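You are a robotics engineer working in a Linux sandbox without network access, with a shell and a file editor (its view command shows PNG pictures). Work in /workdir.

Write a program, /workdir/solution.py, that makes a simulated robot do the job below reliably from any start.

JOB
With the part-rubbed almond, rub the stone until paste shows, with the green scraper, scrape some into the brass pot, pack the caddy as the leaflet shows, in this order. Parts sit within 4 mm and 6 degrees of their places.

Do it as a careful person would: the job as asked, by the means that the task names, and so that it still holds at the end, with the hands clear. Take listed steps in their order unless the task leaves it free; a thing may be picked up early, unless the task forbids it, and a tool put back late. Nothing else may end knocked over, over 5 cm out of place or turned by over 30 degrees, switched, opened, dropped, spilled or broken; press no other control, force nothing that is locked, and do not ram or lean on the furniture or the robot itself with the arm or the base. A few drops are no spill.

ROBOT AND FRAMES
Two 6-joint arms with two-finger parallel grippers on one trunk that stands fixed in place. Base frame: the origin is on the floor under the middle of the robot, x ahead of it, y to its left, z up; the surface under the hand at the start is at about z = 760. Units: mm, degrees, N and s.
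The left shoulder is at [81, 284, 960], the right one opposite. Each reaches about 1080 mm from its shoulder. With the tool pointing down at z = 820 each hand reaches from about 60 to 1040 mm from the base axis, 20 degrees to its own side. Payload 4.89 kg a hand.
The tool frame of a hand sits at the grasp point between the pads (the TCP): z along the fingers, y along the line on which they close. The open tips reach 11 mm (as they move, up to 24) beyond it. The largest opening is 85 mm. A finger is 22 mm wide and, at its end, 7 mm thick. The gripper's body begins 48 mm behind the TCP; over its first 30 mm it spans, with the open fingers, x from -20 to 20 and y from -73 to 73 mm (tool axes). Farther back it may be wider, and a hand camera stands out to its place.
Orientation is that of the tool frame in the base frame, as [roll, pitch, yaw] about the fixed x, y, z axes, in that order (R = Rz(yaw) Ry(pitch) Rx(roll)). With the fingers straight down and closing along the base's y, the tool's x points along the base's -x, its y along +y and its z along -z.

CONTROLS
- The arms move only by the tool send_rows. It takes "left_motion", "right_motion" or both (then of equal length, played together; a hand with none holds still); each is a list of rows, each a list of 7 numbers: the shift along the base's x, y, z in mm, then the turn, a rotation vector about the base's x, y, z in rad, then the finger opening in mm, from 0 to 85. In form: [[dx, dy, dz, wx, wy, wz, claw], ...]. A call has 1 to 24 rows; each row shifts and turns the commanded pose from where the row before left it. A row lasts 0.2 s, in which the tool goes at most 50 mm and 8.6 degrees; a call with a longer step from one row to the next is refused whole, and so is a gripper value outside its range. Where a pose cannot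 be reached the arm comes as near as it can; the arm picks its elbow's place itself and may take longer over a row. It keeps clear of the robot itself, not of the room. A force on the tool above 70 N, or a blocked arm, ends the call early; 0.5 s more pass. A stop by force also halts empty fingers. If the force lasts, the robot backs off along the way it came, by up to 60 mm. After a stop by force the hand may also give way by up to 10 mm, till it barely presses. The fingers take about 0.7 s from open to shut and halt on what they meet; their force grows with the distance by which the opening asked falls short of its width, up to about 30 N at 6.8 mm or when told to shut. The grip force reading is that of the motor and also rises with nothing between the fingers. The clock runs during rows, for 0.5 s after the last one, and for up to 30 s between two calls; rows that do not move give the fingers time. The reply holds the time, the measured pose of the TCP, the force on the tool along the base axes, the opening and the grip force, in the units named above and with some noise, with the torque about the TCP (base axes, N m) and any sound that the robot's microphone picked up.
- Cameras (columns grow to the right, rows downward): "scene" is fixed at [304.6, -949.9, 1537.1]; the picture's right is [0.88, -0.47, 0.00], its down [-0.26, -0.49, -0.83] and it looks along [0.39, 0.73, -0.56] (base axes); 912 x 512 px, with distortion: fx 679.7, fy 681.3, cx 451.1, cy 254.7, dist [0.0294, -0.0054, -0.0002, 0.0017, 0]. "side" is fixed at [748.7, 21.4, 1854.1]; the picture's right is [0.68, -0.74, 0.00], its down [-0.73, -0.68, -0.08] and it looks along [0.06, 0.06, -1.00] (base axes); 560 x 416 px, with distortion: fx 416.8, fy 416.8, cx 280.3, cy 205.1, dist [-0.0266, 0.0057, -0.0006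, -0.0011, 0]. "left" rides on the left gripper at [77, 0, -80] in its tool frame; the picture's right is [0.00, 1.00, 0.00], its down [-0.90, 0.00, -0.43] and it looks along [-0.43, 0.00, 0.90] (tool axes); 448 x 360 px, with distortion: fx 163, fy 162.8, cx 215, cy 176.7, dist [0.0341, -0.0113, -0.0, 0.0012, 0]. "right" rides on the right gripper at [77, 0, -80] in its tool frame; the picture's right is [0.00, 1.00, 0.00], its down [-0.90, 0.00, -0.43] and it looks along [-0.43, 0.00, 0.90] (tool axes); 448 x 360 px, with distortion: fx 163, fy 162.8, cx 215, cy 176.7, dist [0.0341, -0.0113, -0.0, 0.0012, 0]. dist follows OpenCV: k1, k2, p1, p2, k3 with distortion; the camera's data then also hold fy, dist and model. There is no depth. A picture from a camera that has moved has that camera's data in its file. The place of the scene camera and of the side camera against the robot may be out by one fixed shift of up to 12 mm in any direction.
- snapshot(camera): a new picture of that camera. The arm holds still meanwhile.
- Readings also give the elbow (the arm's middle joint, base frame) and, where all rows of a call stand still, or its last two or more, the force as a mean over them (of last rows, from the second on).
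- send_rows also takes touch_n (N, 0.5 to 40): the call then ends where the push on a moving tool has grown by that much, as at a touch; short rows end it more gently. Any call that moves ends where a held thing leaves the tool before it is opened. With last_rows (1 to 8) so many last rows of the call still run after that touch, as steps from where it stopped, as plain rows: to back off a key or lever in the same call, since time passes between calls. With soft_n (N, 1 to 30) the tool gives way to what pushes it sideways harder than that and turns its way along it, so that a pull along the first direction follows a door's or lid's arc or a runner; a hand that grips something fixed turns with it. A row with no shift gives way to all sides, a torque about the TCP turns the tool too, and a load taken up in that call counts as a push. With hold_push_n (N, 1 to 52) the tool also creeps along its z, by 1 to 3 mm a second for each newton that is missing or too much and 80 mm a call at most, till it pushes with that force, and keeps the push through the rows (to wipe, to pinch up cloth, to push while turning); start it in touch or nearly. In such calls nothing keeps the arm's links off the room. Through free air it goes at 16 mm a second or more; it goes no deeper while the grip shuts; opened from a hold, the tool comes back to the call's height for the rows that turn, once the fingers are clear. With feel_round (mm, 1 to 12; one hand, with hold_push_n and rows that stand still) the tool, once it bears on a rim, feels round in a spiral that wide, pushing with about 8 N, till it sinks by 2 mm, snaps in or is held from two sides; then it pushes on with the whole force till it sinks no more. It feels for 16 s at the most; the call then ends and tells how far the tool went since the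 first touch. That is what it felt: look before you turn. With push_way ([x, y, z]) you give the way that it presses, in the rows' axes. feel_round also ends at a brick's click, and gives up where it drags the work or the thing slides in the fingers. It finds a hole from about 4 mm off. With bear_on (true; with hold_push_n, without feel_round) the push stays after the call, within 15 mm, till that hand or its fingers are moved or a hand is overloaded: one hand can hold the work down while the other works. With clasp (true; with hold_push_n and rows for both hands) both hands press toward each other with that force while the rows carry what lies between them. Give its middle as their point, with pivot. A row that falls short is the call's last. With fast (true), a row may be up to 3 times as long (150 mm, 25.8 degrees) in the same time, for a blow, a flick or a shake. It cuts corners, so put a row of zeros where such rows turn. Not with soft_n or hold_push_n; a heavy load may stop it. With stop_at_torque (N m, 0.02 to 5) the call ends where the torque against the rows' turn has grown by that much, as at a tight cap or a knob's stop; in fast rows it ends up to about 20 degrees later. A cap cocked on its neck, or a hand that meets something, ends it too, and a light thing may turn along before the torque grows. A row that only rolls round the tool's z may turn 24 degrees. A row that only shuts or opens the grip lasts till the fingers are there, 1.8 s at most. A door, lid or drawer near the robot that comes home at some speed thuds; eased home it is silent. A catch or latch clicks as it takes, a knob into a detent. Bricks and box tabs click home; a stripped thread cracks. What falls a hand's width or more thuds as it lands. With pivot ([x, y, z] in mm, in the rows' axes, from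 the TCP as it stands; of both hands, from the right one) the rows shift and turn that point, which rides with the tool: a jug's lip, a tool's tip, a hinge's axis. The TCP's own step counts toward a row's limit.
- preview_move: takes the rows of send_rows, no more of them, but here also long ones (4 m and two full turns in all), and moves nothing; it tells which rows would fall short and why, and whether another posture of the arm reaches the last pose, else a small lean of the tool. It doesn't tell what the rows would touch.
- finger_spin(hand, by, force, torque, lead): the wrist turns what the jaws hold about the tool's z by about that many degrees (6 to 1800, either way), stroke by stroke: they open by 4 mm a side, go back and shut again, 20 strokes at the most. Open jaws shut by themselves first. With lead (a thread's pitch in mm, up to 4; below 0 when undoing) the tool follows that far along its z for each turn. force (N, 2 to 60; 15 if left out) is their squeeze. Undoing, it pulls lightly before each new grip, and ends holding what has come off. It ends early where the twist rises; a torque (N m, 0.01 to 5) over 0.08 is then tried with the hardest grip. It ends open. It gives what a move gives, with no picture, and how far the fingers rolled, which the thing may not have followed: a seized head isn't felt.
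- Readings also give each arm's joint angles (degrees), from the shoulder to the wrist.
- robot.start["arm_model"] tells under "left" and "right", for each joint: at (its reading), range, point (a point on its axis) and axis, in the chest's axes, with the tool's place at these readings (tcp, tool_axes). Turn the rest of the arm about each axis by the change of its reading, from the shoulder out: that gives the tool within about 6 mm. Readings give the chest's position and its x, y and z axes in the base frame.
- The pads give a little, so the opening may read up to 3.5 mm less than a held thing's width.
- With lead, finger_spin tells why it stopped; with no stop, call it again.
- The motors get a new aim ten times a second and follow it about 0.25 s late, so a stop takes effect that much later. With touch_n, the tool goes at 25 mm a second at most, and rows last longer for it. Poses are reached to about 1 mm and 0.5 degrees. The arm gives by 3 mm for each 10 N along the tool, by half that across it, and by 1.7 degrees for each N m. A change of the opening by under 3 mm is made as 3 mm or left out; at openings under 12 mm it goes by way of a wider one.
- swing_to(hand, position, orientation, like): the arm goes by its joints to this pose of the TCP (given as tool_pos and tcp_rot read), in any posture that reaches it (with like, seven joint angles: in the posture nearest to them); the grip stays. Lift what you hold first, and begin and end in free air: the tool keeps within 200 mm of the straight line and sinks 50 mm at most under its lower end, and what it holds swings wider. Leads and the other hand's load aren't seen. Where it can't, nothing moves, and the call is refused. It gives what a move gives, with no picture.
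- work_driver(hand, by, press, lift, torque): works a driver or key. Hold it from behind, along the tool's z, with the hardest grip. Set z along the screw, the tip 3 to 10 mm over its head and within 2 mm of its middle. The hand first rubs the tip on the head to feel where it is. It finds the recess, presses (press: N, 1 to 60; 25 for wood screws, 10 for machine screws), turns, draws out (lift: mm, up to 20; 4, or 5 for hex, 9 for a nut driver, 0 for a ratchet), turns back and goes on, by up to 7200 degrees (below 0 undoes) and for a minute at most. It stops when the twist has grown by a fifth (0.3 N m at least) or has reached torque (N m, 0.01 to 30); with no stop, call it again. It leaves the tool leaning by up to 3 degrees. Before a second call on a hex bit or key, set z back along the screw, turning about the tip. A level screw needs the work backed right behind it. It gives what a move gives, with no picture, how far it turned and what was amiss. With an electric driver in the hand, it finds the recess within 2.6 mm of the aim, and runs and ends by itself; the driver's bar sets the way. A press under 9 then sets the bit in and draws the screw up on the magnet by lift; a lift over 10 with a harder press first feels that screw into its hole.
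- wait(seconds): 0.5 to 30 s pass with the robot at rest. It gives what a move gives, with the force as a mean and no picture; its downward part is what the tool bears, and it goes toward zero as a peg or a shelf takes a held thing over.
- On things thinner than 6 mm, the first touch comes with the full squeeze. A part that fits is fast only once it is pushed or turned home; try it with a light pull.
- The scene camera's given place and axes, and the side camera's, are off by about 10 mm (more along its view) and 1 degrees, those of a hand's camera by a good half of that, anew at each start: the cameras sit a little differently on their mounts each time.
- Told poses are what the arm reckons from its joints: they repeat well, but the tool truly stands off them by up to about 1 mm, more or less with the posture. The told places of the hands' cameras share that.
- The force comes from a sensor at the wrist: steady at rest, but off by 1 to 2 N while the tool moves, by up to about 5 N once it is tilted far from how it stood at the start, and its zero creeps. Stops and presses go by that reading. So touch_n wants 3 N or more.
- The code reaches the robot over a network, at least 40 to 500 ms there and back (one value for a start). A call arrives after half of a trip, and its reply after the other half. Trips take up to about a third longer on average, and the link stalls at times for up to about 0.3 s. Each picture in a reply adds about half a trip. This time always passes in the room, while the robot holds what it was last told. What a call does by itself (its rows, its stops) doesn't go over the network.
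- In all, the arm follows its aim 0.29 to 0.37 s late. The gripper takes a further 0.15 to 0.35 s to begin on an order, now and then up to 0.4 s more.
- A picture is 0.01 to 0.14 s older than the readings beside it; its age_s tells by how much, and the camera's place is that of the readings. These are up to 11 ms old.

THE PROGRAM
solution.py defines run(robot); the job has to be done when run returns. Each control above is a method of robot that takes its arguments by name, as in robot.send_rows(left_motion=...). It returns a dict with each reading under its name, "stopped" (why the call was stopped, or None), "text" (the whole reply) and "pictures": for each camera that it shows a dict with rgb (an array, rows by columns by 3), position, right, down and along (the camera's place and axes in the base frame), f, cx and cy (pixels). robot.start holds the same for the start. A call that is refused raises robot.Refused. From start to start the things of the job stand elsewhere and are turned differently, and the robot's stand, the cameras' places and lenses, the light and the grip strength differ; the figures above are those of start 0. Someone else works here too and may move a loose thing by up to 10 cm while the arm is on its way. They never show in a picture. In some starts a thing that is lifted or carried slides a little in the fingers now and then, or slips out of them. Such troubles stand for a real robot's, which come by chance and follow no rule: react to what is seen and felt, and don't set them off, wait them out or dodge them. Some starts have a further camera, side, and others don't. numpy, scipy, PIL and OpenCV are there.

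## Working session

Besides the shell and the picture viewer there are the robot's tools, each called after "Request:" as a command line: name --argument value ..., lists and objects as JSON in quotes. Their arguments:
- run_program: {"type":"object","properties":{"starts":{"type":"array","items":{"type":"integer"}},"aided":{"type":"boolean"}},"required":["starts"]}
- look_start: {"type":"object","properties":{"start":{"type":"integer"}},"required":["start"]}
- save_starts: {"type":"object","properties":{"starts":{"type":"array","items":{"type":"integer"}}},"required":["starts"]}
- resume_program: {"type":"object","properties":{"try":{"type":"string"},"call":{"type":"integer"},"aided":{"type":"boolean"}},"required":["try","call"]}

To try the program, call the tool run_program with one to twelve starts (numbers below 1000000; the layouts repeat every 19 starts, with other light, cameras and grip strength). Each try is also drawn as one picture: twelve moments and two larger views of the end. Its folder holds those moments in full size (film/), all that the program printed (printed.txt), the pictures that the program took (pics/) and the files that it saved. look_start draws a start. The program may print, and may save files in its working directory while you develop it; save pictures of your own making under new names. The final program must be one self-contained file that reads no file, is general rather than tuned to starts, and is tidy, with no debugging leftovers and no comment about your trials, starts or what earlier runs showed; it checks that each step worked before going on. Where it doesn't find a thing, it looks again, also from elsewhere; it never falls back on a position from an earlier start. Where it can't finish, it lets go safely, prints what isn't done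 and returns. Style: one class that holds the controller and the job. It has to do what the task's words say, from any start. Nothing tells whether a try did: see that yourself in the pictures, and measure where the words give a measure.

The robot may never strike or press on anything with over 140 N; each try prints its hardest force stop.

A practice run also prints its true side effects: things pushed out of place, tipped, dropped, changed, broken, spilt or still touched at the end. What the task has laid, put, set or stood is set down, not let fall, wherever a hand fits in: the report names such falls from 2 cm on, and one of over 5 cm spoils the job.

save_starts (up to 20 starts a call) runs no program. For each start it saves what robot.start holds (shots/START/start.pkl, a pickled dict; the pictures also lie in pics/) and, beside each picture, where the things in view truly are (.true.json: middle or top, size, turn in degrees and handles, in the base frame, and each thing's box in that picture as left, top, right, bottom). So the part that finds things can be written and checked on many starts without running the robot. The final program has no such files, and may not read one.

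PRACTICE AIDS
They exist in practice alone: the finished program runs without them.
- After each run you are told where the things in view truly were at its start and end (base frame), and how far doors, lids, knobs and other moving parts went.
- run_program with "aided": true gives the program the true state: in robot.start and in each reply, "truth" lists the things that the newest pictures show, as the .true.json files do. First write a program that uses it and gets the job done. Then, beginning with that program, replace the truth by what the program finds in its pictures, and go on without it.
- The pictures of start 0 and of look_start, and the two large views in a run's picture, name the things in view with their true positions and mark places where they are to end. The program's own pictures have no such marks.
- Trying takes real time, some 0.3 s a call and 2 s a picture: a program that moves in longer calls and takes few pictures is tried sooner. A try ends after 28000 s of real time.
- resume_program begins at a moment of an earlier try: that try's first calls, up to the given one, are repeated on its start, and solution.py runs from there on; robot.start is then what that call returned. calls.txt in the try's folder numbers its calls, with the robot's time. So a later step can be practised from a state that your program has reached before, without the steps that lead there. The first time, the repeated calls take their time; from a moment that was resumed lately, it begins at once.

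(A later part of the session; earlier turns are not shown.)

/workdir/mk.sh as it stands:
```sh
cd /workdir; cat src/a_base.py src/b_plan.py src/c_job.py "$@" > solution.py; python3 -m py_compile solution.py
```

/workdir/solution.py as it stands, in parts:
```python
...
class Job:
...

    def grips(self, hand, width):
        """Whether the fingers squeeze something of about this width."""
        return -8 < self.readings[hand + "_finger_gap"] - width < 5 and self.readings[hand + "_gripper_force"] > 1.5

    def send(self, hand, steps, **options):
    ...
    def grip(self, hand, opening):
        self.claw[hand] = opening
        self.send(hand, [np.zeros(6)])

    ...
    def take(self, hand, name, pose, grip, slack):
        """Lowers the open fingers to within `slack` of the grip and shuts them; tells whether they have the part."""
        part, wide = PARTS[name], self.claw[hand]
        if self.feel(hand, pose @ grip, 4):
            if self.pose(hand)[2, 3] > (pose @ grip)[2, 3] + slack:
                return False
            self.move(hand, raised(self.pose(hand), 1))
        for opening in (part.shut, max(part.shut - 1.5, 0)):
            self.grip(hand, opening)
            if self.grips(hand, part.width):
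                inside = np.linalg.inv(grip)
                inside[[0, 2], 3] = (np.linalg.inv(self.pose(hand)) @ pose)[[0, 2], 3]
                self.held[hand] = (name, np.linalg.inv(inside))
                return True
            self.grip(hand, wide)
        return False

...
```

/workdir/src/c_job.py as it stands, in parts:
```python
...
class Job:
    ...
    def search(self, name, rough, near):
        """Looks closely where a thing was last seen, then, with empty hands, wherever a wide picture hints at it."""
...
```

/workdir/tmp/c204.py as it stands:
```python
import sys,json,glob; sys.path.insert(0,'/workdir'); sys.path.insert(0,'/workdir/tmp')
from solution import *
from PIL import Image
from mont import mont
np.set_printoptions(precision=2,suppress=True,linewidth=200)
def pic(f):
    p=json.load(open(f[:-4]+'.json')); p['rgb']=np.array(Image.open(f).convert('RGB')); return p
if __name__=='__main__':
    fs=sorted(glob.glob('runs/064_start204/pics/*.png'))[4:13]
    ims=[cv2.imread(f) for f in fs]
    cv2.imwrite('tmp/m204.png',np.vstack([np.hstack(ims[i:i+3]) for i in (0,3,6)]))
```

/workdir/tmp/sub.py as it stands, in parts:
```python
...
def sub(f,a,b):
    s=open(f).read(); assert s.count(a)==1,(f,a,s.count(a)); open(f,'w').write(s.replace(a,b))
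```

```bash
cd /workdir; sed -n 1,150p src/a_base.py; cat src/z_dbg.py src/z_plan.py; cat tmp/t81.py
```

```text
"""Rubs the almond to paste on the stone, scrapes paste into the pot and packs the caddy.

Poses are 4 x 4 matrices in the base frame; lengths are in mm, angles in degrees.
A thing's own frame lies in the middle of its underside, with x along its length.
"""
from itertools import product
from types import SimpleNamespace

import cv2
import numpy as np
from scipy import ndimage
from scipy.optimize import least_squares
from scipy.spatial.distance import cdist
from scipy.spatial.transform import Rotation

TABLE_Z, BOARD_Z, WALL_Z, STONE_Z, POT_FLOOR_Z = 760.0, 770.0, 776.0, 775.2, 764.0
SIDE = {"left": 1, "right": -1}
OTHER = {"left": "right", "right": "left"}
CAMERA = np.array([77.0, 0.0, -80.0])


# ------------------------------------------------------------------ geometry

def turn(axis, angle):
    return Rotation.from_euler(axis, angle, degrees=True).as_matrix()


def frame(axes, origin):
    pose = np.eye(4)
    pose[:3, :3], pose[:3, 3] = axes, origin
    return pose


def level(xy, z, yaw=0.0):
    return frame(turn("z", yaw), [xy[0], xy[1], z])


def moved(pose, shift):
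    return frame(pose[:3, :3], pose[:3, 3] + shift)


def raised(pose, height):
    return moved(pose, [0.0, 0.0, height])


def apply(pose, points):
    return np.asarray(points, float) @ pose[:3, :3].T + pose[:3, 3]


def way(angle):
    return np.array([np.cos(np.radians(angle)), np.sin(np.radians(angle)), 0.0])


def bearing(vector):
    return np.degrees(np.arctan2(vector[1], vector[0]))


def wrap(angle, period=360.0):
    return (angle + period / 2) % period - period / 2


def apart(a, b):
    """Horizontal distance between two poses."""
    return np.linalg.norm(a[:2, 3] - b[:2, 3])


# ------------------------------------------------------------------ arm and hand

def tool_pose(point, heading, lean=0.0, at=(0.0, 0.0, 0.0)):
    """The pose that puts the tool's point `at` on `point`. The camera faces along `heading`,
    and the fingers point down and by `lean` toward `heading`."""
    axes = turn("z", heading) @ np.diag([-1.0, 1.0, -1.0]) @ turn("y", -lean)
    return frame(axes, np.asarray(point, float) - axes @ at)


def tip_length(gap):
    """How far the fingertips reach beyond the TCP at this opening."""
    return np.sqrt(57.5 ** 2 - (gap / 2 - 5.5) ** 2) - 33.2


def shoulder(hand):
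    return np.array([60.0, 420.0 * SIDE[hand], 960.0])


def outward(hand, point):
    return bearing(np.asarray(point)[:2] - shoulder(hand)[:2])


def arm_plane(hand, pose):
    """Bearing of the arm's upright plane, the direction of the wrist link and its inner end."""
    wrist = pose[:3, 3] - 242.0 * pose[:3, 2] - shoulder(hand)
    plane = bearing(wrist) + SIDE[hand] * np.degrees(np.arcsin(127.0 / max(np.hypot(*wrist[:2]), 127.0)))
    link = np.cross(pose[:3, 2], way(plane + 90))
    link /= np.linalg.norm(link)
    return plane, link, wrist - 100.0 * link + 127.0 * SIDE[hand] * way(plane + 90)


def reaches(hand, *poses):
    for pose in poses:
        _, link, inner = arm_plane(hand, pose)
        if not 280 < np.linalg.norm(inner) < 811 or link @ pose[:3, 0] > np.cos(np.radians(14)):
            return False
    return True


def heading_and_tilt(hand, pose):
    """The heading is counted so that the way between two of them never crosses the wrist's stop."""
    axis = np.cross([0.0, 0.0, -1.0], pose[:3, 2])
    tilt = axis / max(np.linalg.norm(axis), 1e-9) * np.arctan2(np.linalg.norm(axis), -pose[2, 2])
    upright = Rotation.from_rotvec(-tilt).as_matrix()
    middle = bearing(upright @ arm_plane(hand, pose)[1])
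    return middle + wrap(bearing(upright @ -pose[:3, 0]) - middle), tilt


def path_steps(hand, poses, pace):
    """Shifts and turns of at most `pace` mm and 8 degrees that lead through the poses."""
    steps = []
    for start, goal in zip(poses, poses[1:]):
        (heading0, tilt0), (heading1, tilt1) = heading_and_tilt(hand, start), heading_and_tilt(hand, goal)
        shift = goal[:3, 3] - start[:3, 3]
        angle = abs(heading1 - heading0) + np.degrees(np.linalg.norm(tilt1 - tilt0))
        count = int(max(np.linalg.norm(shift) / pace, angle / 8)) + 1
        turns = [Rotation.from_rotvec(tilt0 + (tilt1 - tilt0) * t)
                 * Rotation.from_euler("z", heading0 + (heading1 - heading0) * t, degrees=True)
                 for t in np.linspace(0, 1, count + 1)]
        steps += [np.r_[shift / count, (after * before.inv()).as_rotvec()] for before, after in zip(turns, turns[1:])]
    return steps


def hand_balls(poses, gap):
    """Balls (x, y, z, radius) that cover a nearly shut hand, its camera and its wrist at these poses."""
    finger = [(6, 4, 19, 5.5), (6, 5, 9, 6.5), (6, 9, -2, 8), (6, 17, -15, 8), (6, 25, -26, 8), (13, 8, -20, 8),
              (13, 8, -35, 8), (2, 34, -39, 9), (2, 43, -52, 9), (5, 51, -66, 9), (2, 18, -68, 21)]
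    balls = [(ahead * x, side * (gap / 2 + y), z, r) for x, y, z, r in finger for side in (-1, 1) for ahead in (-1, 1)]
    balls += [(-45, y, z, 15) for y in (-9, 9) for z in (-96, -110)]
    balls += [(0, 0, -120, 42), (0, 0, -155, 42), (0, 0, -195, 45), (0, 0, -245, 60), (84, 0, -102, 27)]
    balls = np.array(balls, float)
    return np.vstack([np.c_[apply(pose, balls[:, :3]), balls[:, 3]] for pose in poses])


def clearance(one, other):
    return (cdist(one[:, :3], other[:, :3]) - one[:, 3:] - other[:, 3]).min()


# ------------------------------------------------------------------ the things

def prism(stations, bottom, top):
    """Corners of an upright prism; stations are (x, half width)."""
    return np.array([(x, side * y, z) for x, y in stations for side in (-1, 1) for z in (bottom, top)], float)



import pickle as _pk
NM={'pot':'brass pot','lid':'pot lid','nutmeg':'nutmeg','turmeric':'turmeric root','sandalwood':'sandalwood stick','scraper':'green scraper','spatula':'face-pack spatula','caddy':'teak caddy','stone':'rubbing stone','almond':'part-rubbed almond'}
np.set_printoptions(precision=1,suppress=True,linewidth=200)
_log=open('log.txt','w')
def LOG(*a): print(*a,file=_log,flush=True)
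class Spy:
    def __init__(s,r):
        s.r=r; s.start=r.start; s.Refused=r.Refused; s.T={}; s.n=0; s.clock=0; s.note(r.start)
    def note(s,r):
        tr=r.get('truth'); s.clock=r.get('clock',s.clock)
        if tr:
            for t in (tr['things'] if isinstance(tr,dict) else tr): s.T[t['name']]=t
        return r
    def send_rows(s,**k):
        s.n+=1; r=s.note(s.r.send_rows(**k))
        odd=[x for x in r if 'reach' in x]
        if odd or (r['stopped'] and 'as much as' not in r['stopped']): LOG('  !!',s.n,odd,r['stopped'])
        if getattr(s,'verbose',0):
            h='left' if 'left_motion' in k else 'right'; LOG('    ',s.n,r[h+'_tool_pos'],r[h+'_wrist_force'],r[h+'_finger_gap'],r[h+'_gripper_force'],'touch' if r['stopped'] else '')
        return r
    def snapshot(s,camera):
        import sys
        s.n+=1; r=s.note(s.r.snapshot(camera=camera)); j=s.job
        names=[]; f=sys._getframe(2)
        while f: names.append(f.f_code.co_name); f=f.f_back
        tag=[n for n in names if n not in('look','near','search','w','<listcomp>','guesses','snap','_still','still_there')][0]
        p=dict(r['pictures'][camera]); p.update(truth=dict(s.T),mount=j.mount.get(camera),places=dict(j.places),held=j.held.get(camera),packed=list(j.packed),tool=j.pose(camera) if camera in SIDE else None,hand=camera)
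        _pk.dump(p,open(f'v{s.n:03d}_{tag}.pkl','wb'))
        return r
def _wrap(name):
    f=getattr(Job,name)
    def w(s,*a,**k):
        R=s.robot; v=getattr(R,'verbose',0)
        if name in('rub','fill_pot','pack','scrape','wipe_into_pot','set_down','steady','pick','slide_stone','retrieve','make_room','turn_scraper'): LOG(f'[{R.n} t{R.clock:.0f}]',name,[x for x in a if isinstance(x,(str,tuple))])
        if name in('rub','fill_pot','pack'): _pk.dump({x:y for x,y in s.__dict__.items() if x not in('robot','readings','wide_views','view')},open(f's{R.n:03d}.pkl','wb'))
        if name in('rub_bout','scrape','wipe_into_pot','lower','slide_stone','take','feel_stone','press'): R.verbose=1
        def rel(n,P,t=None):
            t=R.T.get(NM[n]); 
            if t is None or P is None: return 'n/a'
            return f"{n} off {apply(np.linalg.inv(P),t['centre'])[:2]} yaw {wrap(t['yaw']-bearing(P[:,0])):.1f} foot {t['foot_top_z'][0]-P[2,3]:.1f} tilt {t['tilt']}"
        if name in('lower','scrape','wipe_into_pot'): n,g=s.held[a[0]]; LOG('  in hand',rel(n,s.pose(a[0])@np.linalg.inv(g)))
        try: r=f(s,*a,**k)
        except RuntimeError as e:
            if name in('rub','fill_pot','pack','survey'): LOG('  FAIL',R.n,e)
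            raise
        finally: R.verbose=v
        if name=='search': LOG('  found',R.n,rel(a[0],r), rel('almond',s.places['almond']) if a[0]=='stone' else '')
        if name=='see_almond': LOG('  ',rel('almond',s.places['almond']),r[:2],'left',s.rubs_left)
        if name=='calibrate': LOG('  mount',a[0],s.mount[a[0]],rel('caddy',s.places['caddy']))
        if name=='see_slot': LOG('  ',R.n,rel('caddy',s.places['caddy']))
        if name=='plan_rubbing' and r: LOG('  plan',r.hand,r.lean,'%.0f %.0f'%(r.heading,r.worth),s.places['stone'][:2,3])
        if name in('check','take'): LOG('  ',name,r)
        if name=='lower': LOG('  high %.1f'%r)
        if name=='pack' and 'teak caddy' in R.T:
            c=R.T['teak caddy']; x,y,z=PARTS[a[0]].slot; LOG('  PACKED',rel(a[0],level(c['centre'],760,c['yaw'])@level((x,y),z)))
        return r
    setattr(Job,name,w)
for _n in 'survey rub fill_pot pack scrape wipe_into_pot set_down steady pick search see_almond calibrate see_slot lower rub_bout slide_stone plan_rubbing take retrieve check make_room feel_stone press turn_scraper'.split(): _wrap(_n)
_st=Job.still_there
def _still(s,hand,thing,*a):
    ok=_st(s,hand,thing,*a)
    if not ok: LOG('   still False',[n for n in PARTS if PARTS[n] is thing] or 'caddy')
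    return ok
Job.still_there=_still
def _wf(name):
    f=globals()[name]
    def w(*a): r=f(*a); LOG('  ',name,r); return r
    globals()[name]=w
for _n in('paste_in_pot','paste_on_blade','sits'): _wf(_n)
CADS={0: [707.0, 11.0], 1: [758.0, -52.0], 2: [608.0, -102.0], 3: [659.0, -120.0], 4: [613.0, -37.0], 5: [628.0, -182.0], 6: [604.0, -221.0], 7: [655.0, -200.0], 8: [676.0, -18.0], 9: [686.0, -113.0], 10: [616.0, -126.0], 11: [603.0, -62.0], 12: [561.0, -224.0], 13: [643.0, -166.0], 14: [675.0, -73.0], 15: [673.0, -91.0], 16: [709.0, -25.0], 17: [582.0, -246.0], 18: [720.0, -129.0]}
def run(robot):
    spy=Spy(robot); spy.job=job=Job(spy)
    if 'teak caddy' not in spy.T: return job.run()
    lay=min(CADS,key=lambda i:np.linalg.norm(np.array(CADS[i])-spy.T['teak caddy']['centre'][:2])); mode=PLAN.get(lay,PLAN.get('*')); LOG('layout',lay,mode)
    global RUBS,LEAST_DAB,GOOD_DAB,LEAST_RUBS
    if mode=='all': return job.run()
    if callable(mode): job.attempt("survey",job.survey); return mode(job,spy)
    if mode!='pack': RUBS=job.rubs_left=abs(mode); LEAST_DAB,GOOD_DAB,LEAST_RUBS=4,6,2
    if mode!='pack' and mode<0: return job.run()
    steps=[job.survey]
    if mode=='pack': steps+=[lambda n=n:job.pack(n) for n in PARTS]
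    else: job.rubs_left=mode; steps+=[job.rub,job.fill_pot,job.return_stone]
    fails=0
    for st in steps:
        for _ in range(4):
            if spy.clock>LIMIT: break
            try: st(); break
            except (RuntimeError,robot.Refused) as e:
                print('trouble',spy.n,e); job.clear_hands()
    job.clear_hands()
def inject(off):
    def go(job,spy):
        f=Job.see_slot
        def g(*a):
            f(*a)
            if job.setbacks==0: job.places['caddy']=job.places['caddy']@level(off,0)
        Job.see_slot=g
        for n in PARTS: job.attempt(n,lambda:job.pack(n))
        job.clear_hands()
    return go
PLAN={'*':'pack',18:'all',17:'all',7:'all',5:inject((5.5,5.5)),8:inject((-6,3)),9:inject((3.2,-3.2)),10:inject((-3.2,-3.2)),11:inject((0,-6))}; LIMIT=900
import glob,re,collections
import numpy as np
R=collections.defaultdict(list)
for f in sorted(glob.glob('runs/0[4-7]*/log.txt')):
    L=open(f).read().split('\n'); cur=None
    for i,l in enumerate(L):
        m=re.search(r"\] (?:pick|retrieve) \['(\w+)'",l)
        if m: cur=m.group(1)
        if l.strip()=='take True':
            t=L[i-1].split(']')[-1].split()
            try: R[cur].append((float(t[0]),float(t[1]),f[5:-8].replace('_start','_')))
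            except Exception: pass
for n,r in R.items():
    a=np.array([x[:2] for x in r]); print(n,len(r),'gap',np.percentile(a[:,0],[0,10,50,90,100]),'force',np.percentile(a[:,1],[0,10,50,90,100]))
print(sorted([x[:2] for x in R['turmeric']]))
print(sorted([x[:2] for x in R['nutmeg']]))
for n in ('nutmeg','turmeric'):
    by=collections.defaultdict(list)
    for g,f,i in R[n]: by[i[:3]].append(f)
    for k,v in by.items():
        s=open(glob.glob(f'runs/{k}_*/solution.py')[0]).read(); print(n,k,re.search(r'"%s": kind.*?shut=([\d.]+).*?tips=([\d.]+)'%n,s,re.S).groups(),sorted(v))
print('====')
st={i:f for g,f,i in R['lid']}; st.update({i:f for g,f,i in R['scraper']})
for n in ('turmeric','nutmeg','sandalwood'):
    print(n,' '.join('%.0f:%.1f/%.0f'%(s,g,f) for s,g,f in sorted((st[i],g,f) for g,f,i in R[n] if i in st and i[:3]>'043')))
```

```bash
cd /workdir; sed -n 150,215p src/a_base.py; python3 tmp/t81.py | cut -c1-1800; ls runs | tail -40
```

```text
def disc(radius, bottom, top):
    return np.array([radius * way(a) + [0, 0, z] for a in range(0, 360, 8) for z in (bottom, top)])


def spindle(stations, middle, squash=1.0, boxy=1.0):
    """Points on a rounded body along x; stations are (x, half width)."""
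    ring = np.array([way(a)[:2] for a in range(0, 360, 15)])
    ring = np.sign(ring) * np.abs(ring) ** boxy
    return np.array([(x, r * c, max(middle + squash * r * s, 0.0)) for x, r in stations for c, s in ring])


def oval(length, width):
    angles = np.radians(np.arange(0, 181, 12))
    return list(zip(length / 2 * np.cos(angles), width / 2 * np.sin(angles)))


def kind(hue, solids, period, pace=15, skew=0, **more):
    """hue: log(R/G) and log(G/B) against the table's; period: the turn after which it looks the same;
    pace: how far it is carried in one row; skew: the pads' angle to its length at which it lies firm between them."""
    points = np.vstack(solids)
    return SimpleNamespace(hue=np.array(hue), solids=solids, period=period, height=points[:, 2].max(),
                           radius=np.hypot(points[:, 0], points[:, 1]).max(), pace=pace, skew=skew, **more)


def rolled(part, angle):
    """The change of pose by which a part rolls about its length."""
    return frame(turn("x", angle), [0, 0, part.height / 2]) @ level((0, 0), -part.height / 2)


# In the leaflet's order. sure: the share of its outline that must be seen to know it, lying free or fallen;
# width: between the pads; shut: the opening asked, wider for what is brittle;
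# hold: where along its length it is gripped; tips: the fingertips' height on it;
# slot: its place in the caddy's frame; wall: how far it sinks into that place.
PARTS = {
    "pot": kind((0.36, 1.2), [np.vstack([disc(25.5, 23, 25), disc(21, 0, 1)])], 0,
                sure=(0.5, 0.3), width=52, shut=46, hold=0, tips=12.5, slot=(108, 12, 10), wall=9),
    "lid": kind((0.31, 1.05), [disc(26.4, 4.5, 6), disc(7, 6, 26)], 0,
                sure=(0.65, 0.45), width=14, shut=0, hold=0, tips=14, slot=(108, 12, 30), wall=6),
    "nutmeg": kind((0.35, 0.43), [spindle(oval(25.5, 19.5), 8, 0.93)], 180, pace=8, skew=14.5,
                   sure=(0.8, 0.72), width=19, shut=16.2, hold=0, tips=3.8, slot=(40, 28, 10), wall=4),
    "turmeric": kind((0.38, 0.95), [spindle([(-27, 1.5), (-25, 4.6), (-17, 6.8), (14, 6.7), (22, 5.2), (27, 1.8)],
                                            6.5)], 180,
                     sure=(0.65, 0.45), width=14, shut=11.3, hold=0, tips=1.8, slot=(4, -37, 10), wall=6),
    "sandalwood": kind((0.31, 0.58), [spindle([(-42.7, 6.6), (-38, 8), (-24, 9.1), (24, 9.1), (38, 8), (42.7, 6.6)],
                                              8.5, 0.93, 0.5)], 180,
                       sure=(0.65, 0.45), width=18.5, shut=14, hold=0, tips=2, slot=(-96, -37, 10), wall=6),
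    "scraper": kind((-0.76, 0.63), [prism([(-60, 6.9), (12, 6.9)], 0, 13.7),
                                    prism([(12, 7), (28, 10), (60, 10)], 0, 1.5)], 360,
                    sure=(0.65, 0.45), width=14, shut=0, hold=-8, tips=1.8, slot=(-78, 2, 10), wall=6),
    "spatula": kind((0.5, 0.0), [prism([(-63, 5.3), (22, 5.3)], 0, 7.5),
                                 prism([(22, 5.3), (39, 11.5), (57, 11.5), (61, 9.5), (63, 5.5)], 0, 2)], 360,
                    sure=(0.65, 0.45), width=11, shut=6, hold=-8, tips=1.5, slot=(-75, 41, 10), wall=6),
}
ALMOND = kind((0.52, 0.72), [spindle(oval(23.3, 11.4), 3.5, 0.6)], 180)
CADDY = kind((0.44, 0.55), [prism([(-149.3, 59.4), (149.3, 59.4)], 0, 10)], 180)
# The caddy's lettering: middle of the ink, length, and the part that covers it.
LABELS = [((-77.1, 40.8), 56, "spatula"), ((-78.1, 2.0), 56, "scraper"), ((-97.6, -37.7), 47, "sandalwood"),
          ((4.2, -37.4), 53, "turmeric"), ((40.1, 1.9), 43, None), ((107.9, -25.9), 36, "pot")]
TABLE_HUES = [np.zeros(2)]
WOOD_HUES = [CADDY.hue, 0.72 * CADDY.hue]
STONE_HUES = [np.array([0.12, 0.55]), np.array([0.05, 0.22])]


# ------------------------------------------------------------------ pictures
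scraper 202 gap [13.9 13.9 14.  14.1 18.2] force [20.5  23.9  30.1  42.87 45.4 ]
pot 65 gap [51.1 51.1 51.6 52.  52.2] force [15.4  17.84 21.2  25.4  30.5 ]
lid 68 gap [13.5 13.7 14.  14.1 14.1] force [16.   17.27 23.8  41.62 44.2 ]
nutmeg 80 gap [15.9  18.68 19.15 19.6  19.7 ] force [ 4.    5.    6.8  13.96 36.4 ]
turmeric 62 gap [10.7  13.63 14.   14.1  14.1 ] force [ 2.    4.51  6.5   8.59 11.  ]
sandalwood 63 gap [16.3 18.3 18.4 18.5 22.3] force [16.1  16.72 18.2  20.16 21.9 ]
spatula 66 gap [ 3.1  10.7  10.85 11.2  11.3 ] force [ 7.8  15.95 18.4  21.6  24.3 ]
None 10 gap [18.8  18.8  19.1  19.56 20.1 ] force [3.5 3.5 4.8 5.8 5.8]
[(10.7, 3.8), (12.5, 2.0), (12.5, 4.0), (13.3, 4.1), (13.3, 4.4), (13.3, 7.2), (13.6, 10.4), (13.9, 4.2), (13.9, 4.9), (13.9, 5.8), (13.9, 6.2), (13.9, 7.1), (13.9, 7.1), (13.9, 7.7), (13.9, 8.5), (13.9, 8.6), (14.0, 4.7), (14.0, 5.1), (14.0, 5.4), (14.0, 5.6), (14.0, 5.7), (14.0, 5.7), (14.0, 5.7), (14.0, 5.9), (14.0, 6.0), (14.0, 6.0), (14.0, 6.1), (14.0, 6.5), (14.0, 6.5), (14.0, 6.6), (14.0, 7.0), (14.0, 7.3), (14.0, 7.3), (14.0, 7.4), (14.0, 7.4), (14.0, 7.4), (14.0, 7.5), (14.0, 7.9), (14.0, 7.9), (14.0, 8.0), (14.0, 8.1), (14.0, 8.3), (14.0, 8.6), (14.0, 8.7), (14.0, 9.4), (14.0, 10.8), (14.0, 11.0), (14.1, 4.5), (14.1, 4.6), (14.1, 5.0), (14.1, 5.3), (14.1, 5.8), (14.1, 5.9), (14.1, 5.9), (14.1, 6.1), (14.1, 6.2), (14.1, 6.2), (14.1, 6.5), (14.1, 6.6), (14.1, 7.4), (14.1, 7.5), (14.1, 7.7)]
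[(15.9, 36.4), (18.0, 11.9), (18.0, 21.7), (18.3, 9.4), (18.3, 20.2), (18.4, 9.6), (18.5, 28.7), (18.5, 28.8), (18.7, 5.0), (18.7, 5.5), (18.7, 5.6), (18.7, 6.8), (18.7, 7.0), (18.7, 7.0), (18.7, 8.6), (18.7, 8.7), (18.7, 12.6), (18.7, 19.4), (18.8, 4.0), (18.8, 4.5), (18.8, 5.0), (18.8, 5.4), (18.8, 5.6), (18.8, 5.8), (18.8, 6.5), (18.8, 7.2), (18.8, 7.9), (18.8, 17.8), (18.9, 6.1), (18.9, 6.5), (18.9, 6.7), (18.9, 7.2), (18.9, 7.7), (18.9, 8.4), (18.9, 8.9), (19.1, 6.2), (19.1, 6.5), (19.1, 9.7), (19.1, 12.3), (19.1, 12.5), (19.2, 6.2), (19.2, 7.3), (19.2, 7.9), (19.2, 8.2), (19.2, 8.6), (19.2, 8.8), (19.2, 9.5), (19.2, 10.1), (19.2, 10.4), (19.2, 12.4), (19.2, 13.7), (19.2, 16.3), (19.4, 5.5), (19.5, 4.8), (19.5, 5.4), (19.5, 5.6), (19.5, 5.9), (19.5, 6.2), (19.5, 6.4), (19.6, 4.4), (19.6, 4.6), (19.6, 4.9), (19.6, 5.1), (19.6, 5.3), (19.6, 5.4), (19.6, 5.5), (19.6, 5.8), (19.6, 5.9), (19.6, 5.9), (19.6, 6.0), (19.6, 6.1), (19.6, 6.2), (19.6, 6.7), (19.6, 6.8), (19.6, 6.8), (19.6, 7.1), (19.6, 7.2), (19.6, 7.3), (19.7, 4.4), (19.7, 5.3)]
nutmeg 042 ('17', '3.8') [5.9]
nutmeg 043 ('15', '3.8') [4.4, 5.3, 5.6, 6.2, 8.6, 8.8, 9.5, 10.4, 11.9, 12.3, 12.4, 12.5, 12.6, 13.7, 16.3, 17.8, 19.4, 20.2, 21.7, 36.4]
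nutmeg 044 ('16.8', '3.8') [5.3, 5.4, 5.9, 6.7, 7.2, 7.9]
nutmeg 046 ('16.8', '3.8') [4.9, 5.1, 5.4, 5.9, 6.2, 6.2, 6.8, 7.1, 7.3]
nutmeg 047 ('16.8', '3.8') [4.4, 5.4, 5.5, 5.8, 6.1, 6.4, 6.8, 28.7, 28.8]
nutmeg 055 ('16.8', '3.8') [4.6, 4.8, 5.5, 6.0, 6.2, 7.3, 8.2, 9.7, 10.1]
nutmeg 058 ('16.2', '3.8') [5.0, 7.2]
nutmeg 070 ('16.2', '3.8') [4.5, 5.5, 5.8, 6.1, 6.5, 6.5, 6.7, 6.8, 7.0, 7.7, 7.9, 8.7]
nutmeg 077 ('16.2', '3.8') [4.0, 5.6, 7.0, 7.2, 8.4, 8.6, 9.6]
nutmeg 078 ('16.2', '3.8') [5.0, 5.6, 6.5, 8.9, 9.4]
turmeric 042 ('11.5', '1.8') [7.4]
turmeric 044 ('11.3', '1.8') [5.4, 5.9, 7.1, 7.3, 7.7, 11.0]
turmeric 046 ('11.3', '1.8') [5.7, 5.9, 6.2, 6.5, 7.0, 7.5, 7.9, 8.1, 8.7]
turmeric 047 ('11.3', '1.8') [2.0, 3.8, 4.0, 4.1, 4.4, 4.9, 5.1, 5.3, 5.7, 6.1, 7.2]
turmeric 055 ('11.3', '1.8') [4.2, 4.7, 5.7, 6.5, 6.5, 7.4, 7.7, 8.5, 8.6]
turmeric 070 ('11.3', '1.8') [5.8, 5.8, 5.9, 6.0, 6.0, 6.1, 6.2, 6.6, 7.3, 7.9, 8.3, 10.4]
turmeric 077 ('11.3', '1.8') [4.6, 6.6, 7.1, 7.4, 7.4, 7.5, 8.6]
turmeric 078 ('11.3', '1.8') [4.5, 5.0, 5.6, 6.2, 8.0, 9.4, 10.8]
====
turmeric 19:14.0/6 20:14.0/6 22:14.1/4 22:14.1/5 23:13.9/6 23:13.9/4 24:14.0/7 24:14.0/6 24:14.1/5 25:14.1/6 25:14.0/8 25:14.1/7 26:13.9/7 26:13.9/8 26:13.3/4 26:14.1/5 26:14.0/6 27:10.7/4 27:12.5/2 27:12.5/4 27:13.9/5 28:14.0/6 28:14.1/6 29:13.3/7 29:14.0/6 30:14.1/6 30:13.3/4 30:14.0/5 31:13.9/9 31:14.1/6 32:13.9/6 32:14.0/8 32:14.0/5 32:14.0/6 32:14.0/9 32:14.0/11 32:14.0/6 33:14.0/11 34:14.0/5 34:14.0/7 35:14.1/6 36:13.9/8 36:14.0/6 36:13.9/7 37:14.1/6 38:14.1/8 38:14.1/8 39:14.1/7 39:14.1/6 40:14.0/8 40:14.0/8 40:14.0/7 41:14.0/8 41:14.0/6 41:14.0/7 42:14.0/7 42:13.6/10 43:14.0/7 44:14.0/9 44:14.0/9 44:14.0/8
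nutmeg 19:18.8/5 19:19.6/6 20:19.2/6 22:18.7/5 23:18.7/6 23:19.6/5 24:18.8/7 24:19.6/5 24:18.8/4 24:18.8/4 25:18.8/6 25:19.6/7 25:19.2/7 26:19.2/8 26:19.6/7 26:19.6/6 26:19.6/7 26:19.5/5 27:19.7/4 28:18.7/6 28:19.6/5 29:18.5/29 29:18.5/29 29:19.5/6 30:18.9/6 30:18.8/5 30:19.4/6 31:19.1/10 31:19.6/5 32:18.7/7 32:18.7/7 32:19.6/6 32:18.8/6 32:18.9/9 32:19.5/5 33:19.6/7 34:19.7/5 34:19.6/6 35:18.9/6 36:19.2/10 36:19.6/6 36:18.4/10 37:19.2/8 38:19.6/6 38:19.6/7 39:18.8/6 39:18.9/8 40:19.6/7 40:18.9/7 40:18.9/8 41:18.9/7 41:19.6/6 41:19.1/6 42:18.7/9 42:18.8/8 43:18.7/9 44:19.5/6 44:18.7/7 44:18.3/9
sandalwood 19:17.2/17 19:18.4/19 20:18.3/21 22:18.5/22 23:18.4/19 23:18.8/19 24:18.4/18 24:18.4/19 24:18.4/18 25:18.4/18 25:18.4/19 25:18.4/18 26:18.5/18 26:18.4/18 26:16.3/19 26:18.5/18 26:18.3/18 27:16.5/16 27:18.3/16 27:18.3/16 28:18.3/18 28:18.4/18 29:18.5/18 29:18.5/18 30:18.3/17 30:18.4/17 30:22.0/22 30:22.3/20 31:18.8/17 31:18.4/18 32:18.3/18 32:18.4/18 32:18.5/18 32:18.4/19 32:18.5/18 32:18.5/22 32:18.5/19 33:18.5/21 34:18.4/19 34:18.5/20 35:18.5/17 36:18.4/19 36:18.5/17 36:18.4/17 37:18.5/18 38:18.4/19 38:18.5/18 39:18.4/18 39:18.4/19 40:18.5/19 40:18.4/19 40:18.4/18 41:18.4/20 41:18.4/19 41:18.3/20 42:18.5/17 42:18.3/16 43:18.4/21 44:18.5/17 44:18.5/17 44:18.3/17 44:18.7/16
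075_start2020
075_start2021
077_start117
077_start128
077_start20
077_start2013
077_start24
077_start27
077_start28
077_start29
077_start30
077_start311
077_start397
077_start40
078_start24
078_start27
078_start28
078_start29
078_start30
079_start3000
079_start3001
079_start3002
079_start3003
079_start3004
079_start3005
079_start3006
079_start3007
079_start3008
079_start3009
079_start3010
079_start3011
080_start3008
081_start3008
082_start3008
083_start3008
084_start3008
085_start3008
086_start3008
087_start3008
088_start3008
```

```bash
cd /workdir; cat tmp/v74.py; cat tmp/sub.py; ls runs/079_start3008; cat runs/079_start3008/printed.txt | head -40
```

```text
from c204 import *
E={1012:"628 -181 105 647 -256 105 588 -80 0 608 -263 105 689 -262 105 662 -167 105 590 -150 104 588 -81 0",
1013:"604 -221 -60 566 -151 -60 669 -308 0 601 -135 -60 523 -156 121 574 -244 -60 648 -241 -61 669 -308 0",
1014:"655 -200 -127 703 -139 -126 600 -294 0 732 -166 -127 683 -102 53 623 -182 -127 653 -251 -128 601 -295 0",
1015:"676 -18 -84 670 61 -84 699 -124 0 709 61 -84 629 73 -84 639 -27 -83 708 -54 -85 700 -123 0",
1016:"686 -113 -89 687 -34 -89 700 -221 0 726 -38 -89 647 -19 -89 649 -118 -89 715 -153 -90 701 -221 0",
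1017:"616 -126 -111 645 -54 -111 589 -230 0 681 -70 -111 615 -23 -111 580 -115 -111 627 -174 -112 589 -229 0",
1018:"604 -62 -88 604 17 -88 620 -168 0 643 14 -88 563 34 92 567 -67 -88 633 -100 -89 620 -167 0",
1019:"561 -224 -99 576 -147 -99 557 -334 0 613 -156 -99 539 -124 -99 524 -224 -99 582 -268 -100 557 -333 0",
1020:"643 -166 -113 675 -94 -113 612 -271 0 711 -113 -113 645 -64 67 609 -156 -112 653 -214 -114 613 -271 0",
1021:"675 -73 -89 676 6 -89 689 -182 0 715 2 -89 637 23 91 638 -76 -89 704 -111 -90 688 -181 0",
1026:"707 11 -106 730 85 -106 689 -96 0 766 71 -105 697 112 -106 670 17 -105 723 -35 -106 689 -96 0",
1027:"721 -52 -91 724 26 -91 731 -161 0 763 22 -90 686 45 -91 685 -55 -91 749 -92 -92 732 -160 0"}
N='scraper pot spatula sandalwood turmeric nutmeg lid'.split()
def rect(v,P,h): return np.clip(sample(v,grid(P,h,h,h/50))*[155,172,200],0,255).astype(np.uint8)[::-1,:,::-1].copy()
ims=[]
for s,t in E.items():
    a=np.array(t.split(),float).reshape(-1,3); C=level(a[0],760,a[0,2])
    d=[np.linalg.norm(apply(np.linalg.inv(C),[*p[:2],0])[:2]-PARTS[n].slot[:2]) for n,p in zip(N,a[1:])]
    y=[abs(wrap(p[2]-a[0,2],PARTS[n].period)) for n,p in zip(N,a[1:]) if PARTS[n].period]
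    slot=C@level((108,12),15); cand=[]
    for f in sorted(glob.glob(f'runs/074_start{s}/pics/*.png'))[14:]:
        if np.linalg.norm(np.array(json.load(open(f[:-4]+'.json'))['position'][:2])-slot[:2,3])<70:
            v=make_view(pic(f),np.zeros(6)); cand.append((paste_in_pot(v,raised(slot,-5))*(fit(v,PARTS['pot'],raised(slot,-5),WOOD_HUES,(10,4,2))[1]>0.2),rect(v,slot,40)))
    w,im=max(cand,key=lambda c:c[0]); cv2.putText(im,str(s),(2,12),0,0.4,(0,255,255),1); ims.append(im)
    print(s,'max mm %.1f'%max(d),N[np.argmax(d)],'deg',max(y),'dab %.0f'%w)
for s,c in {1012:(908,-164),1014:(916,-234),1020:(892,-106),1021:(934,-22)}.items():
    row=[]
    for f in sorted(glob.glob(f'runs/074_start{s}/pics/*.png'))[14:]:
        if np.linalg.norm(np.array(json.load(open(f[:-4]+'.json'))['position'][:2])-c)<110:
            im=rect(make_view(pic(f),np.zeros(6)),level(c,775),48); cv2.putText(im,f.split('/')[-1][:3],(2,12),0,0.4,(0,0,255),1); row.append(im)
    ims+=(row+[row[0]*0]*12)[:12]
mont(ims,12,'tmp/v74.png',1.25)
A,B,C,D=['/workdir/src/'+x for x in('a_base.py','b_plan.py','c_job.py','z_dbg.py')]
def sub(f,a,b):
    s=open(f).read(); assert s.count(a)==1,(f,a,s.count(a)); open(f,'w').write(s.replace(a,b))
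calls.txt
film
film.png
pics
printed.txt
solution.py
Trying to pack the pot: the pot slipped out of the fingers
Trying to pack the turmeric: the turmeric slipped out of the fingers
Trying to pack the turmeric: the turmeric is not to be seen
Trying to pack the turmeric: the turmeric is not to be seen
Trying to pack the turmeric: the turmeric is not to be seen
Trying to pack the turmeric: the turmeric is not to be seen
Trying to pack the turmeric: the turmeric is not to be seen
Trying to pack the turmeric: the turmeric is not to be seen
Trying to pack the turmeric: the turmeric is not to be seen
Trying to pack the turmeric: the turmeric is not to be seen
Trying to pack the turmeric: the turmeric is not to be seen
Not done: pack the turmeric, pack the sandalwood, pack the scraper, pack the spatula
```

```bash
cd /workdir; for r in 080 081 082 083 084 085 086 087 088; do echo "== $r"; wc -l runs/${r}_start3008/solution.py; tail -n 22 runs/${r}_start3008/solution.py | cut -c1-170 | head -22; cut -c1-200 runs/${r}_start3008/printed.txt | head -8; done 2>&1 | head -230
```

```text
== 080
5 runs/080_start3008/solution.py
def run(robot):
    print(robot.start['text'][-1500:])
    r=robot.send_rows(right_motion=[[0,0,5,0,0,0,11.3]]*4)
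    print(r['stopped'],r['right_finger_gap'],r['right_gripper_force'])
    robot.snapshot(camera='right')
clock: 715.2
left_tool_pos: [469.8, 591.0, 1000.0]
left_tcp_rot: [-179.7, 0.1, 180.0]
left_wrist_force: [0.0, 0.0, -0.2]
left_mean force: [-0.24, 0.02, -0.16]
left_torque: [0.02, 0.02, 0.02]
left_finger_gap: 85.1
left_gripper_force: 0.0
== 081
12 runs/081_start3008/solution.py
def run(robot):
    t=[robot.start['clock']]
    print(robot.start['right_finger_gap'],robot.start['right_tool_pos'])
    def g(*o):
        r=robot.send_rows(right_motion=[[0,0,0,0,0,0,x] for x in o]); d=r['clock']-t[0]; t[0]=r['clock']
        return '%.1f/%.0f/%.1f'%(r['right_finger_gap'],r['right_gripper_force'],d)
    out={}
    for i in range(14):
        for k,seq in dict(now=[[11.3]],two=[[17],[11.3]],rows=[[24,20,17,14.3,11.3]],w12=[[12.1]],two12=[[17],[12.1]]).items():
            for o in seq: s=g(*o)
            out.setdefault(k,[]).append(s); g(28)
    for k,v in out.items(): print(k,*v)
27.6 [690.9, 118.1, 785.7]
now 13.7/10/1.7 10.8/0/1.3 10.8/0/1.4 11.6/0/1.3 11.2/0/1.5 10.8/0/1.8 10.8/0/1.3 10.8/0/1.4 10.8/0/1.3 10.8/0/1.5 10.8/0/1.5 10.8/0/1.3 10.8/0/1.4 11.6/0/1.5
two 10.4/42/2.3 10.8/0/1.1 10.8/0/1.1 11.2/0/1.3 11.2/0/1.2 10.8/0/1.1 10.8/0/1.6 10.8/0/1.1 10.8/0/1.3 10.8/0/1.2 10.8/0/1.3 10.8/0/1.3 10.8/0/1.3 11.2/0/1.3
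rows 10.8/0/3.0 10.8/0/1.9 11.6/0/2.5 11.2/0/2.1 10.8/0/2.2 10.8/0/1.9 10.8/0/2.1 10.8/0/2.0 10.8/0/1.8 10.8/0/2.0 10.8/0/2.0 10.8/0/1.9 11.6/0/3.0 11.2/0/2.0
w12 12.0/0/1.3 12.0/0/1.4 12.3/0/1.3 12.3/0/1.4 12.0/0/1.3 12.0/0/1.3 12.0/0/1.4 12.0/0/1.3 12.0/0/1.3 12.0/0/1.5 12.0/0/1.3 12.0/0/1.3 12.3/0/1.3 12.0/0/1.3
two12 12.0/0/1.4 12.0/0/1.2 12.3/0/1.4 12.3/0/1.4 12.0/0/1.3 12.0/0/1.1 12.0/0/1.1 12.0/0/1.3 12.0/0/1.3 12.0/0/1.2 12.0/0/1.3 12.0/0/1.3 12.3/0/1.1 12.0/0/1.1
== 082
11 runs/082_start3008/solution.py
def run(robot):
    t=[robot.start['clock']]
    def g(*o):
        r=robot.send_rows(right_motion=[[0,0,0,0,0,0,x] for x in o]); d=r['clock']-t[0]; t[0]=r['clock']
        return r['right_finger_gap'],r['right_gripper_force'],d
    for k,seq,n in (('w12',[[12.1]],40),('two12',[[17],[12.1]],25),('now',[[11.3]],60)):
        print('\n'+k,end=' ')
        for i in range(n):
            for o in seq: s=g(*o)
            print('%.1f/%.0f/%.1f'%s,end=' '); g(28)
            if s[1]>25 or s[1]<0.1: return

w12 14.1/6/1.5 14.1/5/1.5 14.1/8/1.3 14.1/5/1.4 14.1/5/1.3 14.1/8/1.5 14.1/5/1.3 15.6/0/2.5 
== 083
15 runs/083_start3008/solution.py
import numpy as np
def run(robot):
    t=[robot.start['clock']]; log=open('log.txt','w')
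    def rows(x):
        r=robot.send_rows(right_motion=[[float(v) for v in y] for y in x]); d=r['clock']-t[0]; t[0]=r['clock']
        return r['right_finger_gap'],r['right_gripper_force'],d
    def g(*o): return rows([[0,0,0,0,0,0,x] for x in o])
    rows([[0,0,20,0,0,0,28]]*2+[[(627-690.9-1)/5,(-19.2-118.1)/5,0,0,0,np.radians(16.3/5),28]]*5+[[0,0,0,0,0,0,28]]+[[0,0,-7,0,0,0,28]]*5)
    S=dict(s12=lambda:g(12.1),s11=lambda:g(11.3),s13=lambda:g(13.2),s10=lambda:g(10),ramp=lambda:g(24,20.5,17,12.1),
           two=lambda:[g(17),g(11.3)][1],mov=lambda:rows([[0,0,0.1*(-1)**i,0,0,0,11.3] for i in range(8)]),
           movramp=lambda:rows([[0,0,0.1*(-1)**i,0,0,0,max(11.3,24-1.2*i)] for i in range(16)]))
    out={k:[] for k in S}
    for i in range(20):
        for k,f in S.items(): out[k].append('%.1f/%.0f/%.1f'%f()); g(28)
    for k,v in out.items(): print(k,*v,file=log,flush=True)
== 084
21 runs/084_start3008/solution.py
import numpy as np
def run(robot):
    t=[robot.start['clock']]; log=open('log.txt','w'); R=[robot.start]
    def rows(x):
        R[0]=r=robot.send_rows(right_motion=[[float(v) for v in y] for y in x]); d=r['clock']-t[0]; t[0]=r['clock']
        return r['right_finger_gap'],r['right_gripper_force'],d
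    def g(*o): return rows([[0,0,0,0,0,0,x] for x in o])
    rows([[0,0,20,0,0,0,28]]*2)
    for _ in range(3):
        tr=robot.snapshot(camera='scene')['truth']; s=[x for x in (tr['things'] if isinstance(tr,dict) else tr) if x['name']=='green scraper'][0]
        a=np.radians(s['yaw']); d=np.array(s['centre'][:2])-12*np.array([np.cos(a),np.sin(a)])-R[0]['right_tool_pos'][:2]
        w=np.radians((s['yaw']+180-R[0]['right_tcp_rot'][2]+180)%360-180)
        rows([[*d/6,0,0,0,w/6,28]]*6)
    rows([[0,0,-7,0,0,0,28]]*5)
    S=dict(s12=lambda:g(12.1),s11=lambda:g(11.3),s13=lambda:g(13.0),s10=lambda:g(10),ramp=lambda:g(24,20.5,17,12.1),
           two=lambda:[g(17),g(11.3)][1],mov=lambda:rows([[0,0,0.1*(-1)**i,0,0,0,11.3] for i in range(8)]),
           movramp=lambda:rows([[0,0,0.1*(-1)**i,0,0,0,max(11.3,24-1.2*i)] for i in range(16)]))
    out={k:[] for k in S}
    for i in range(18):
        for k,f in S.items(): out[k].append('%.1f/%.0f/%.1f'%f()); g(28)
    for k,v in out.items(): print(k,*v,file=log,flush=True)
== 085
12 runs/085_start3008/solution.py
import numpy as np
def run(robot):
    t=[robot.start['clock']]; log=open('log.txt','w')
    def rd(r): return '%.1f/%.0f/%.1f'%(r['right_finger_gap'],r['right_gripper_force'],r['clock']-t[0])
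    def rows(x): return robot.send_rows(right_motion=[[float(v) for v in y] for y in x])
    print(list(robot.preview_move(right_motion=[[0,0,1,0,0,0,28]])),file=log)
    for i in range(70):
        r=rows([[0,0,0.1*(-1)**i,0,0,0,11.3]]); o=[rd(r)]
        for _ in range(3): r=robot.wait(seconds=0.5); o.append(rd(r))
        print(*o,file=log,flush=True,end=' | ' if i%2==0 else '\n')
        if r['right_gripper_force']<0.1: return
        t[0]=rows([[0,0,0,0,0,0,28]])['clock']
== 086
15 runs/086_start3008/solution.py
import numpy as np
def run(robot):
    t=[robot.start['clock']]; log=open('log.txt','w'); n=[0]
    def rd(r): return '%.1f/%.0f/%.1f'%(r['right_finger_gap'],r['right_gripper_force'],r['clock']-t[0])+('!' if r['stopped'] else '')
    def tick(o):
        n[0]+=1
        return robot.send_rows(right_motion=[[0,0,0,0,0,0,o]],left_motion=[[0,0,5*(-1)**n[0],0,0,0,85]])
    for i in range(50):
        o=[]
        for _ in range(3):
            r=tick(11.3); o.append(rd(r))
            if r['right_gripper_force']>20 and r['right_finger_gap']<14.5: break
        print(*o,file=log,flush=True,end=' | ' if i%3<2 else '\n')
        if r['right_gripper_force']<0.1: print(r['text'][-300:],file=log); return
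        t[0]=robot.send_rows(right_motion=[[0,0,0,0,0,0,28]])['clock']
== 087
15 runs/087_start3008/solution.py
import numpy as np, time
def run(robot):
    t=[robot.start['clock']]; log=open('log.txt','w'); n=[0]; rg=np.random.default_rng(1)
    def rd(r): return '%.1f/%.0f/%.1f'%(r['right_finger_gap'],r['right_gripper_force'],r['clock']-t[0])+('!' if r['stopped'] else '')
    def tick(o):
        n[0]+=1
        return robot.send_rows(right_motion=[[0,0,0,0,0,0,o]],left_motion=[[0,0,5*(-1)**n[0],0,0,0,85]])
    def one(o): return robot.send_rows(right_motion=[[0,0,0,0,0,0,o]])
    for f,N in ((tick,80),(one,60)):
        print('\n',f.__name__,file=log)
        for i in range(N):
            time.sleep(rg.uniform(0,0.1))
            r=f(11.3); print(rd(r),file=log,flush=True,end=' ')
            if not 0.1<r['right_gripper_force']<25: return
            t[0]=one(float(rg.uniform(24,32)))['clock']
== 088
15 runs/088_start3008/solution.py
import numpy as np, time
def run(robot):
    t=[robot.start['clock']]; log=open('log.txt','w'); n=[0]; rg=np.random.default_rng(1)
    def rd(r): return '%.1f/%.1f'%(r['right_finger_gap'],r['right_gripper_force'])+('!' if r['clock']-t[0]>2 else '')
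    def one(o): return robot.send_rows(right_motion=[[0,0,0,0,0,0,o]])
    ac=np.array([np.sin(np.radians(22.3)),np.cos(np.radians(22.3))]); at=np.zeros(2)
    for o,N in ((12.8,60),(12.3,50),(11.8,40)):
        print('\n',o,file=log)
        for i in range(N):
            time.sleep(rg.uniform(0,0.1))
            r=one(o); print(rd(r),file=log,flush=True,end=' ')
            if r['right_finger_gap']<13.2: return
            one(float(rg.uniform(24,32)))
            new=np.array([rg.uniform(-1,1),np.radians(rg.uniform(-1.5,1.5))]); d=new-at; at=new
            t[0]=robot.send_rows(right_motion=[[*map(float,d[0]*ac),0,0,0,float(d[1]),28]])['clock']
```

```bash
cd /workdir; cat runs/088_start3008/log.txt | cut -c1-900; cat > tmp/t89.py <<'E'
import glob,re,collections
import numpy as np
# grip force while turmeric is carried (take -> lower), and empty-finger force
emp=[];ch=[]
for f in sorted(glob.glob('runs/0[5-7]*/log.txt')):
    L=open(f).read().split('\n'); cur=None; f0=None
    for i,l in enumerate(L):
        m=re.search(r"\] (?:pick|retrieve) \['(\w+)'",l)
        if m: cur=m.group(1); f0=None
        if l.startswith('     ') and ']' in l:
            t=l.split(']')[-1].split()
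            try: g,F=float(t[0]),float(t[1])
            except Exception: continue
            if g>24 and g<40: emp.append(F)
            if f0 and cur=='turmeric' and g<16: ch.append((f0,g,F))
        if l.strip()=='take True': f0=(g,F)
print('empty',np.percentile(emp,[0,50,90,99,100]),len(emp))
d=np.array([F/f0[1] for f0,g,F in ch]); print(np.percentile(d,[0,1,10,50,90,100]),len(d)); print([c for c in ch if c[2]/c[0][1]<0.85][:20])
E
python3 tmp/t89.py; grep -l "slipped" runs/0[67]*/printed.txt | while read f; do echo $f $(grep -o "the [a-z]* slipped" $f | awk '{print $2}'); done; python3 - <<'E'
import glob,re
o=[]
for f in sorted(glob.glob('/workdir/runs/0[4-7]*/log.txt')):
    L=open(f).read().split('\n'); cur=None
    for i,l in enumerate(L):
        m=re.search(r"\] (?:pick|retrieve) \['(\w+)'",l)
        if m: cur=m.group(1)
        if l.strip()=='take True' and cur=='scraper':
            try: o.append((round(float(L[i-1].split(']')[-1].split()[1])),int(f.split('start')[1].split('/')[0])))
            except Exception: pass
print(sorted({s:(F,s) for F,s in o}.values()))
E
```

```text
 12.8
14.1/3.5 14.1/4.0 14.1/4.0 14.1/4.7 14.1/3.5 14.1/3.9 14.1/4.2 14.1/4.4 14.1/4.3 14.1/3.8 14.1/3.9 14.1/3.6 14.1/4.1 14.1/4.2 14.1/4.2 14.1/3.9 14.1/4.4 14.1/3.9 14.1/4.3 14.1/4.2 14.1/4.3 14.1/3.9 14.1/4.3 14.1/3.8 14.1/4.1 14.1/3.9 14.1/4.0 14.1/3.7 14.1/3.8 14.1/3.3 14.1/3.5 14.1/4.7 14.1/4.0 14.1/4.0 14.1/3.9 14.1/4.4 14.1/3.8 14.1/4.2 14.1/4.2 14.1/4.5 14.1/4.3 14.1/3.7 14.1/4.1 14.1/4.1 14.1/3.9 14.1/4.5 14.1/4.0 14.1/4.0 14.1/4.2 14.1/4.3 14.1/3.9 14.1/4.4 14.1/4.1 14.1/3.7 14.1/4.4 14.1/3.9 14.1/3.9 14.1/4.3 14.1/3.3 14.1/3.6 
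 12.3
13.1/2.9! 
empty [0.  0.1 0.1 0.2 0.3] 307
[0.84705882 0.88343382 0.93126437 1.01379901 1.08924603 1.41304348] 122
[((13.9, 8.5), 13.7, 7.2)]
runs/061_start8/printed.txt scraper
runs/062_start4/printed.txt scraper
runs/064_start206/printed.txt spatula
runs/064_start207/printed.txt pot
runs/070_start320/printed.txt scraper
runs/070_start378/printed.txt scraper
runs/072_start1003/printed.txt pot
runs/072_start1004/printed.txt scraper
runs/072_start1005/printed.txt lid
runs/074_start1013/printed.txt lid
runs/074_start1016/printed.txt lid
runs/074_start1017/printed.txt lid
runs/075_start2012/printed.txt lid
runs/077_start2013/printed.txt lid
runs/077_start311/printed.txt scraper scraper
runs/078_start24/printed.txt pot pot
runs/078_start30/printed.txt scraper spatula
runs/079_start3008/printed.txt pot turmeric
[(20, 49), (21, 14), (22, 24), (23, 102), (23, 398), (24, 6), (24, 22), (24, 320), (24, 397), (25, 39), (25, 114), (25, 118), (26, 9), (26, 35), (26, 37), (26, 51), (26, 58), (26, 103), (26, 116), (27, 8), (27, 53), (28, 28), (28, 47), (29, 55), (30, 0), (30, 4), (30, 43), (30, 382), (31, 45), (31, 112), (31, 1001), (32, 27), (32, 38), (32, 113), (32, 351), (32, 378), (32, 380), (33, 25), (34, 16), (34, 17), (34, 48), (35, 29), (35, 107), (36, 115), (36, 128), (37, 111), (38, 42), (39, 109), (39, 117), (39, 204), (40, 11), (40, 50), (40, 311), (41, 20), (41, 387), (42, 104), (42, 205), (42, 2013), (43, 2), (43, 101), (43, 301), (44, 5), (44, 12), (44, 30), (44, 40), (45, 10)]
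```

```bash
cd /workdir/tmp; cat > e89.py <<'E'
from sub import *
sub(C,'''    def grips(self, hand, width):
        """Whether the fingers squeeze something of about this width."""
        return -8 < self.readings[hand + "_finger_gap"] - width < 5 and self.readings[hand + "_gripper_force"] > 1.5
''','''    def grips(self, hand, width, least=1.0):
        """Whether the fingers squeeze something of about this width."""
        return -8 < self.readings[hand + "_finger_gap"] - width < 5 and self.readings[hand + "_gripper_force"] > least
''')
sub(C,'''        for opening in (part.shut, max(part.shut - 1.5, 0)):
            self.grip(hand, opening)
            if self.grips(hand, part.width):
''','''        for tighter in np.arange(0, 3, 0.5):    # what is brittle gets no more squeeze than holds it
            self.grip(hand, max(part.shut - tighter, 0))
            if self.grips(hand, part.width, 1.9):
''')
sub(A,'width=14, shut=11.3,','width=14, shut=12.8,')
E
python3 e89.py; cd ..; echo "PLAN={'*':'pack'}; LIMIT=900" > src/z_plan.py; sh mk.sh src/z_dbg.py src/z_plan.py; python3 -c "import ast;ast.parse(open('solution.py').read())"
```

```text
(no output)
```

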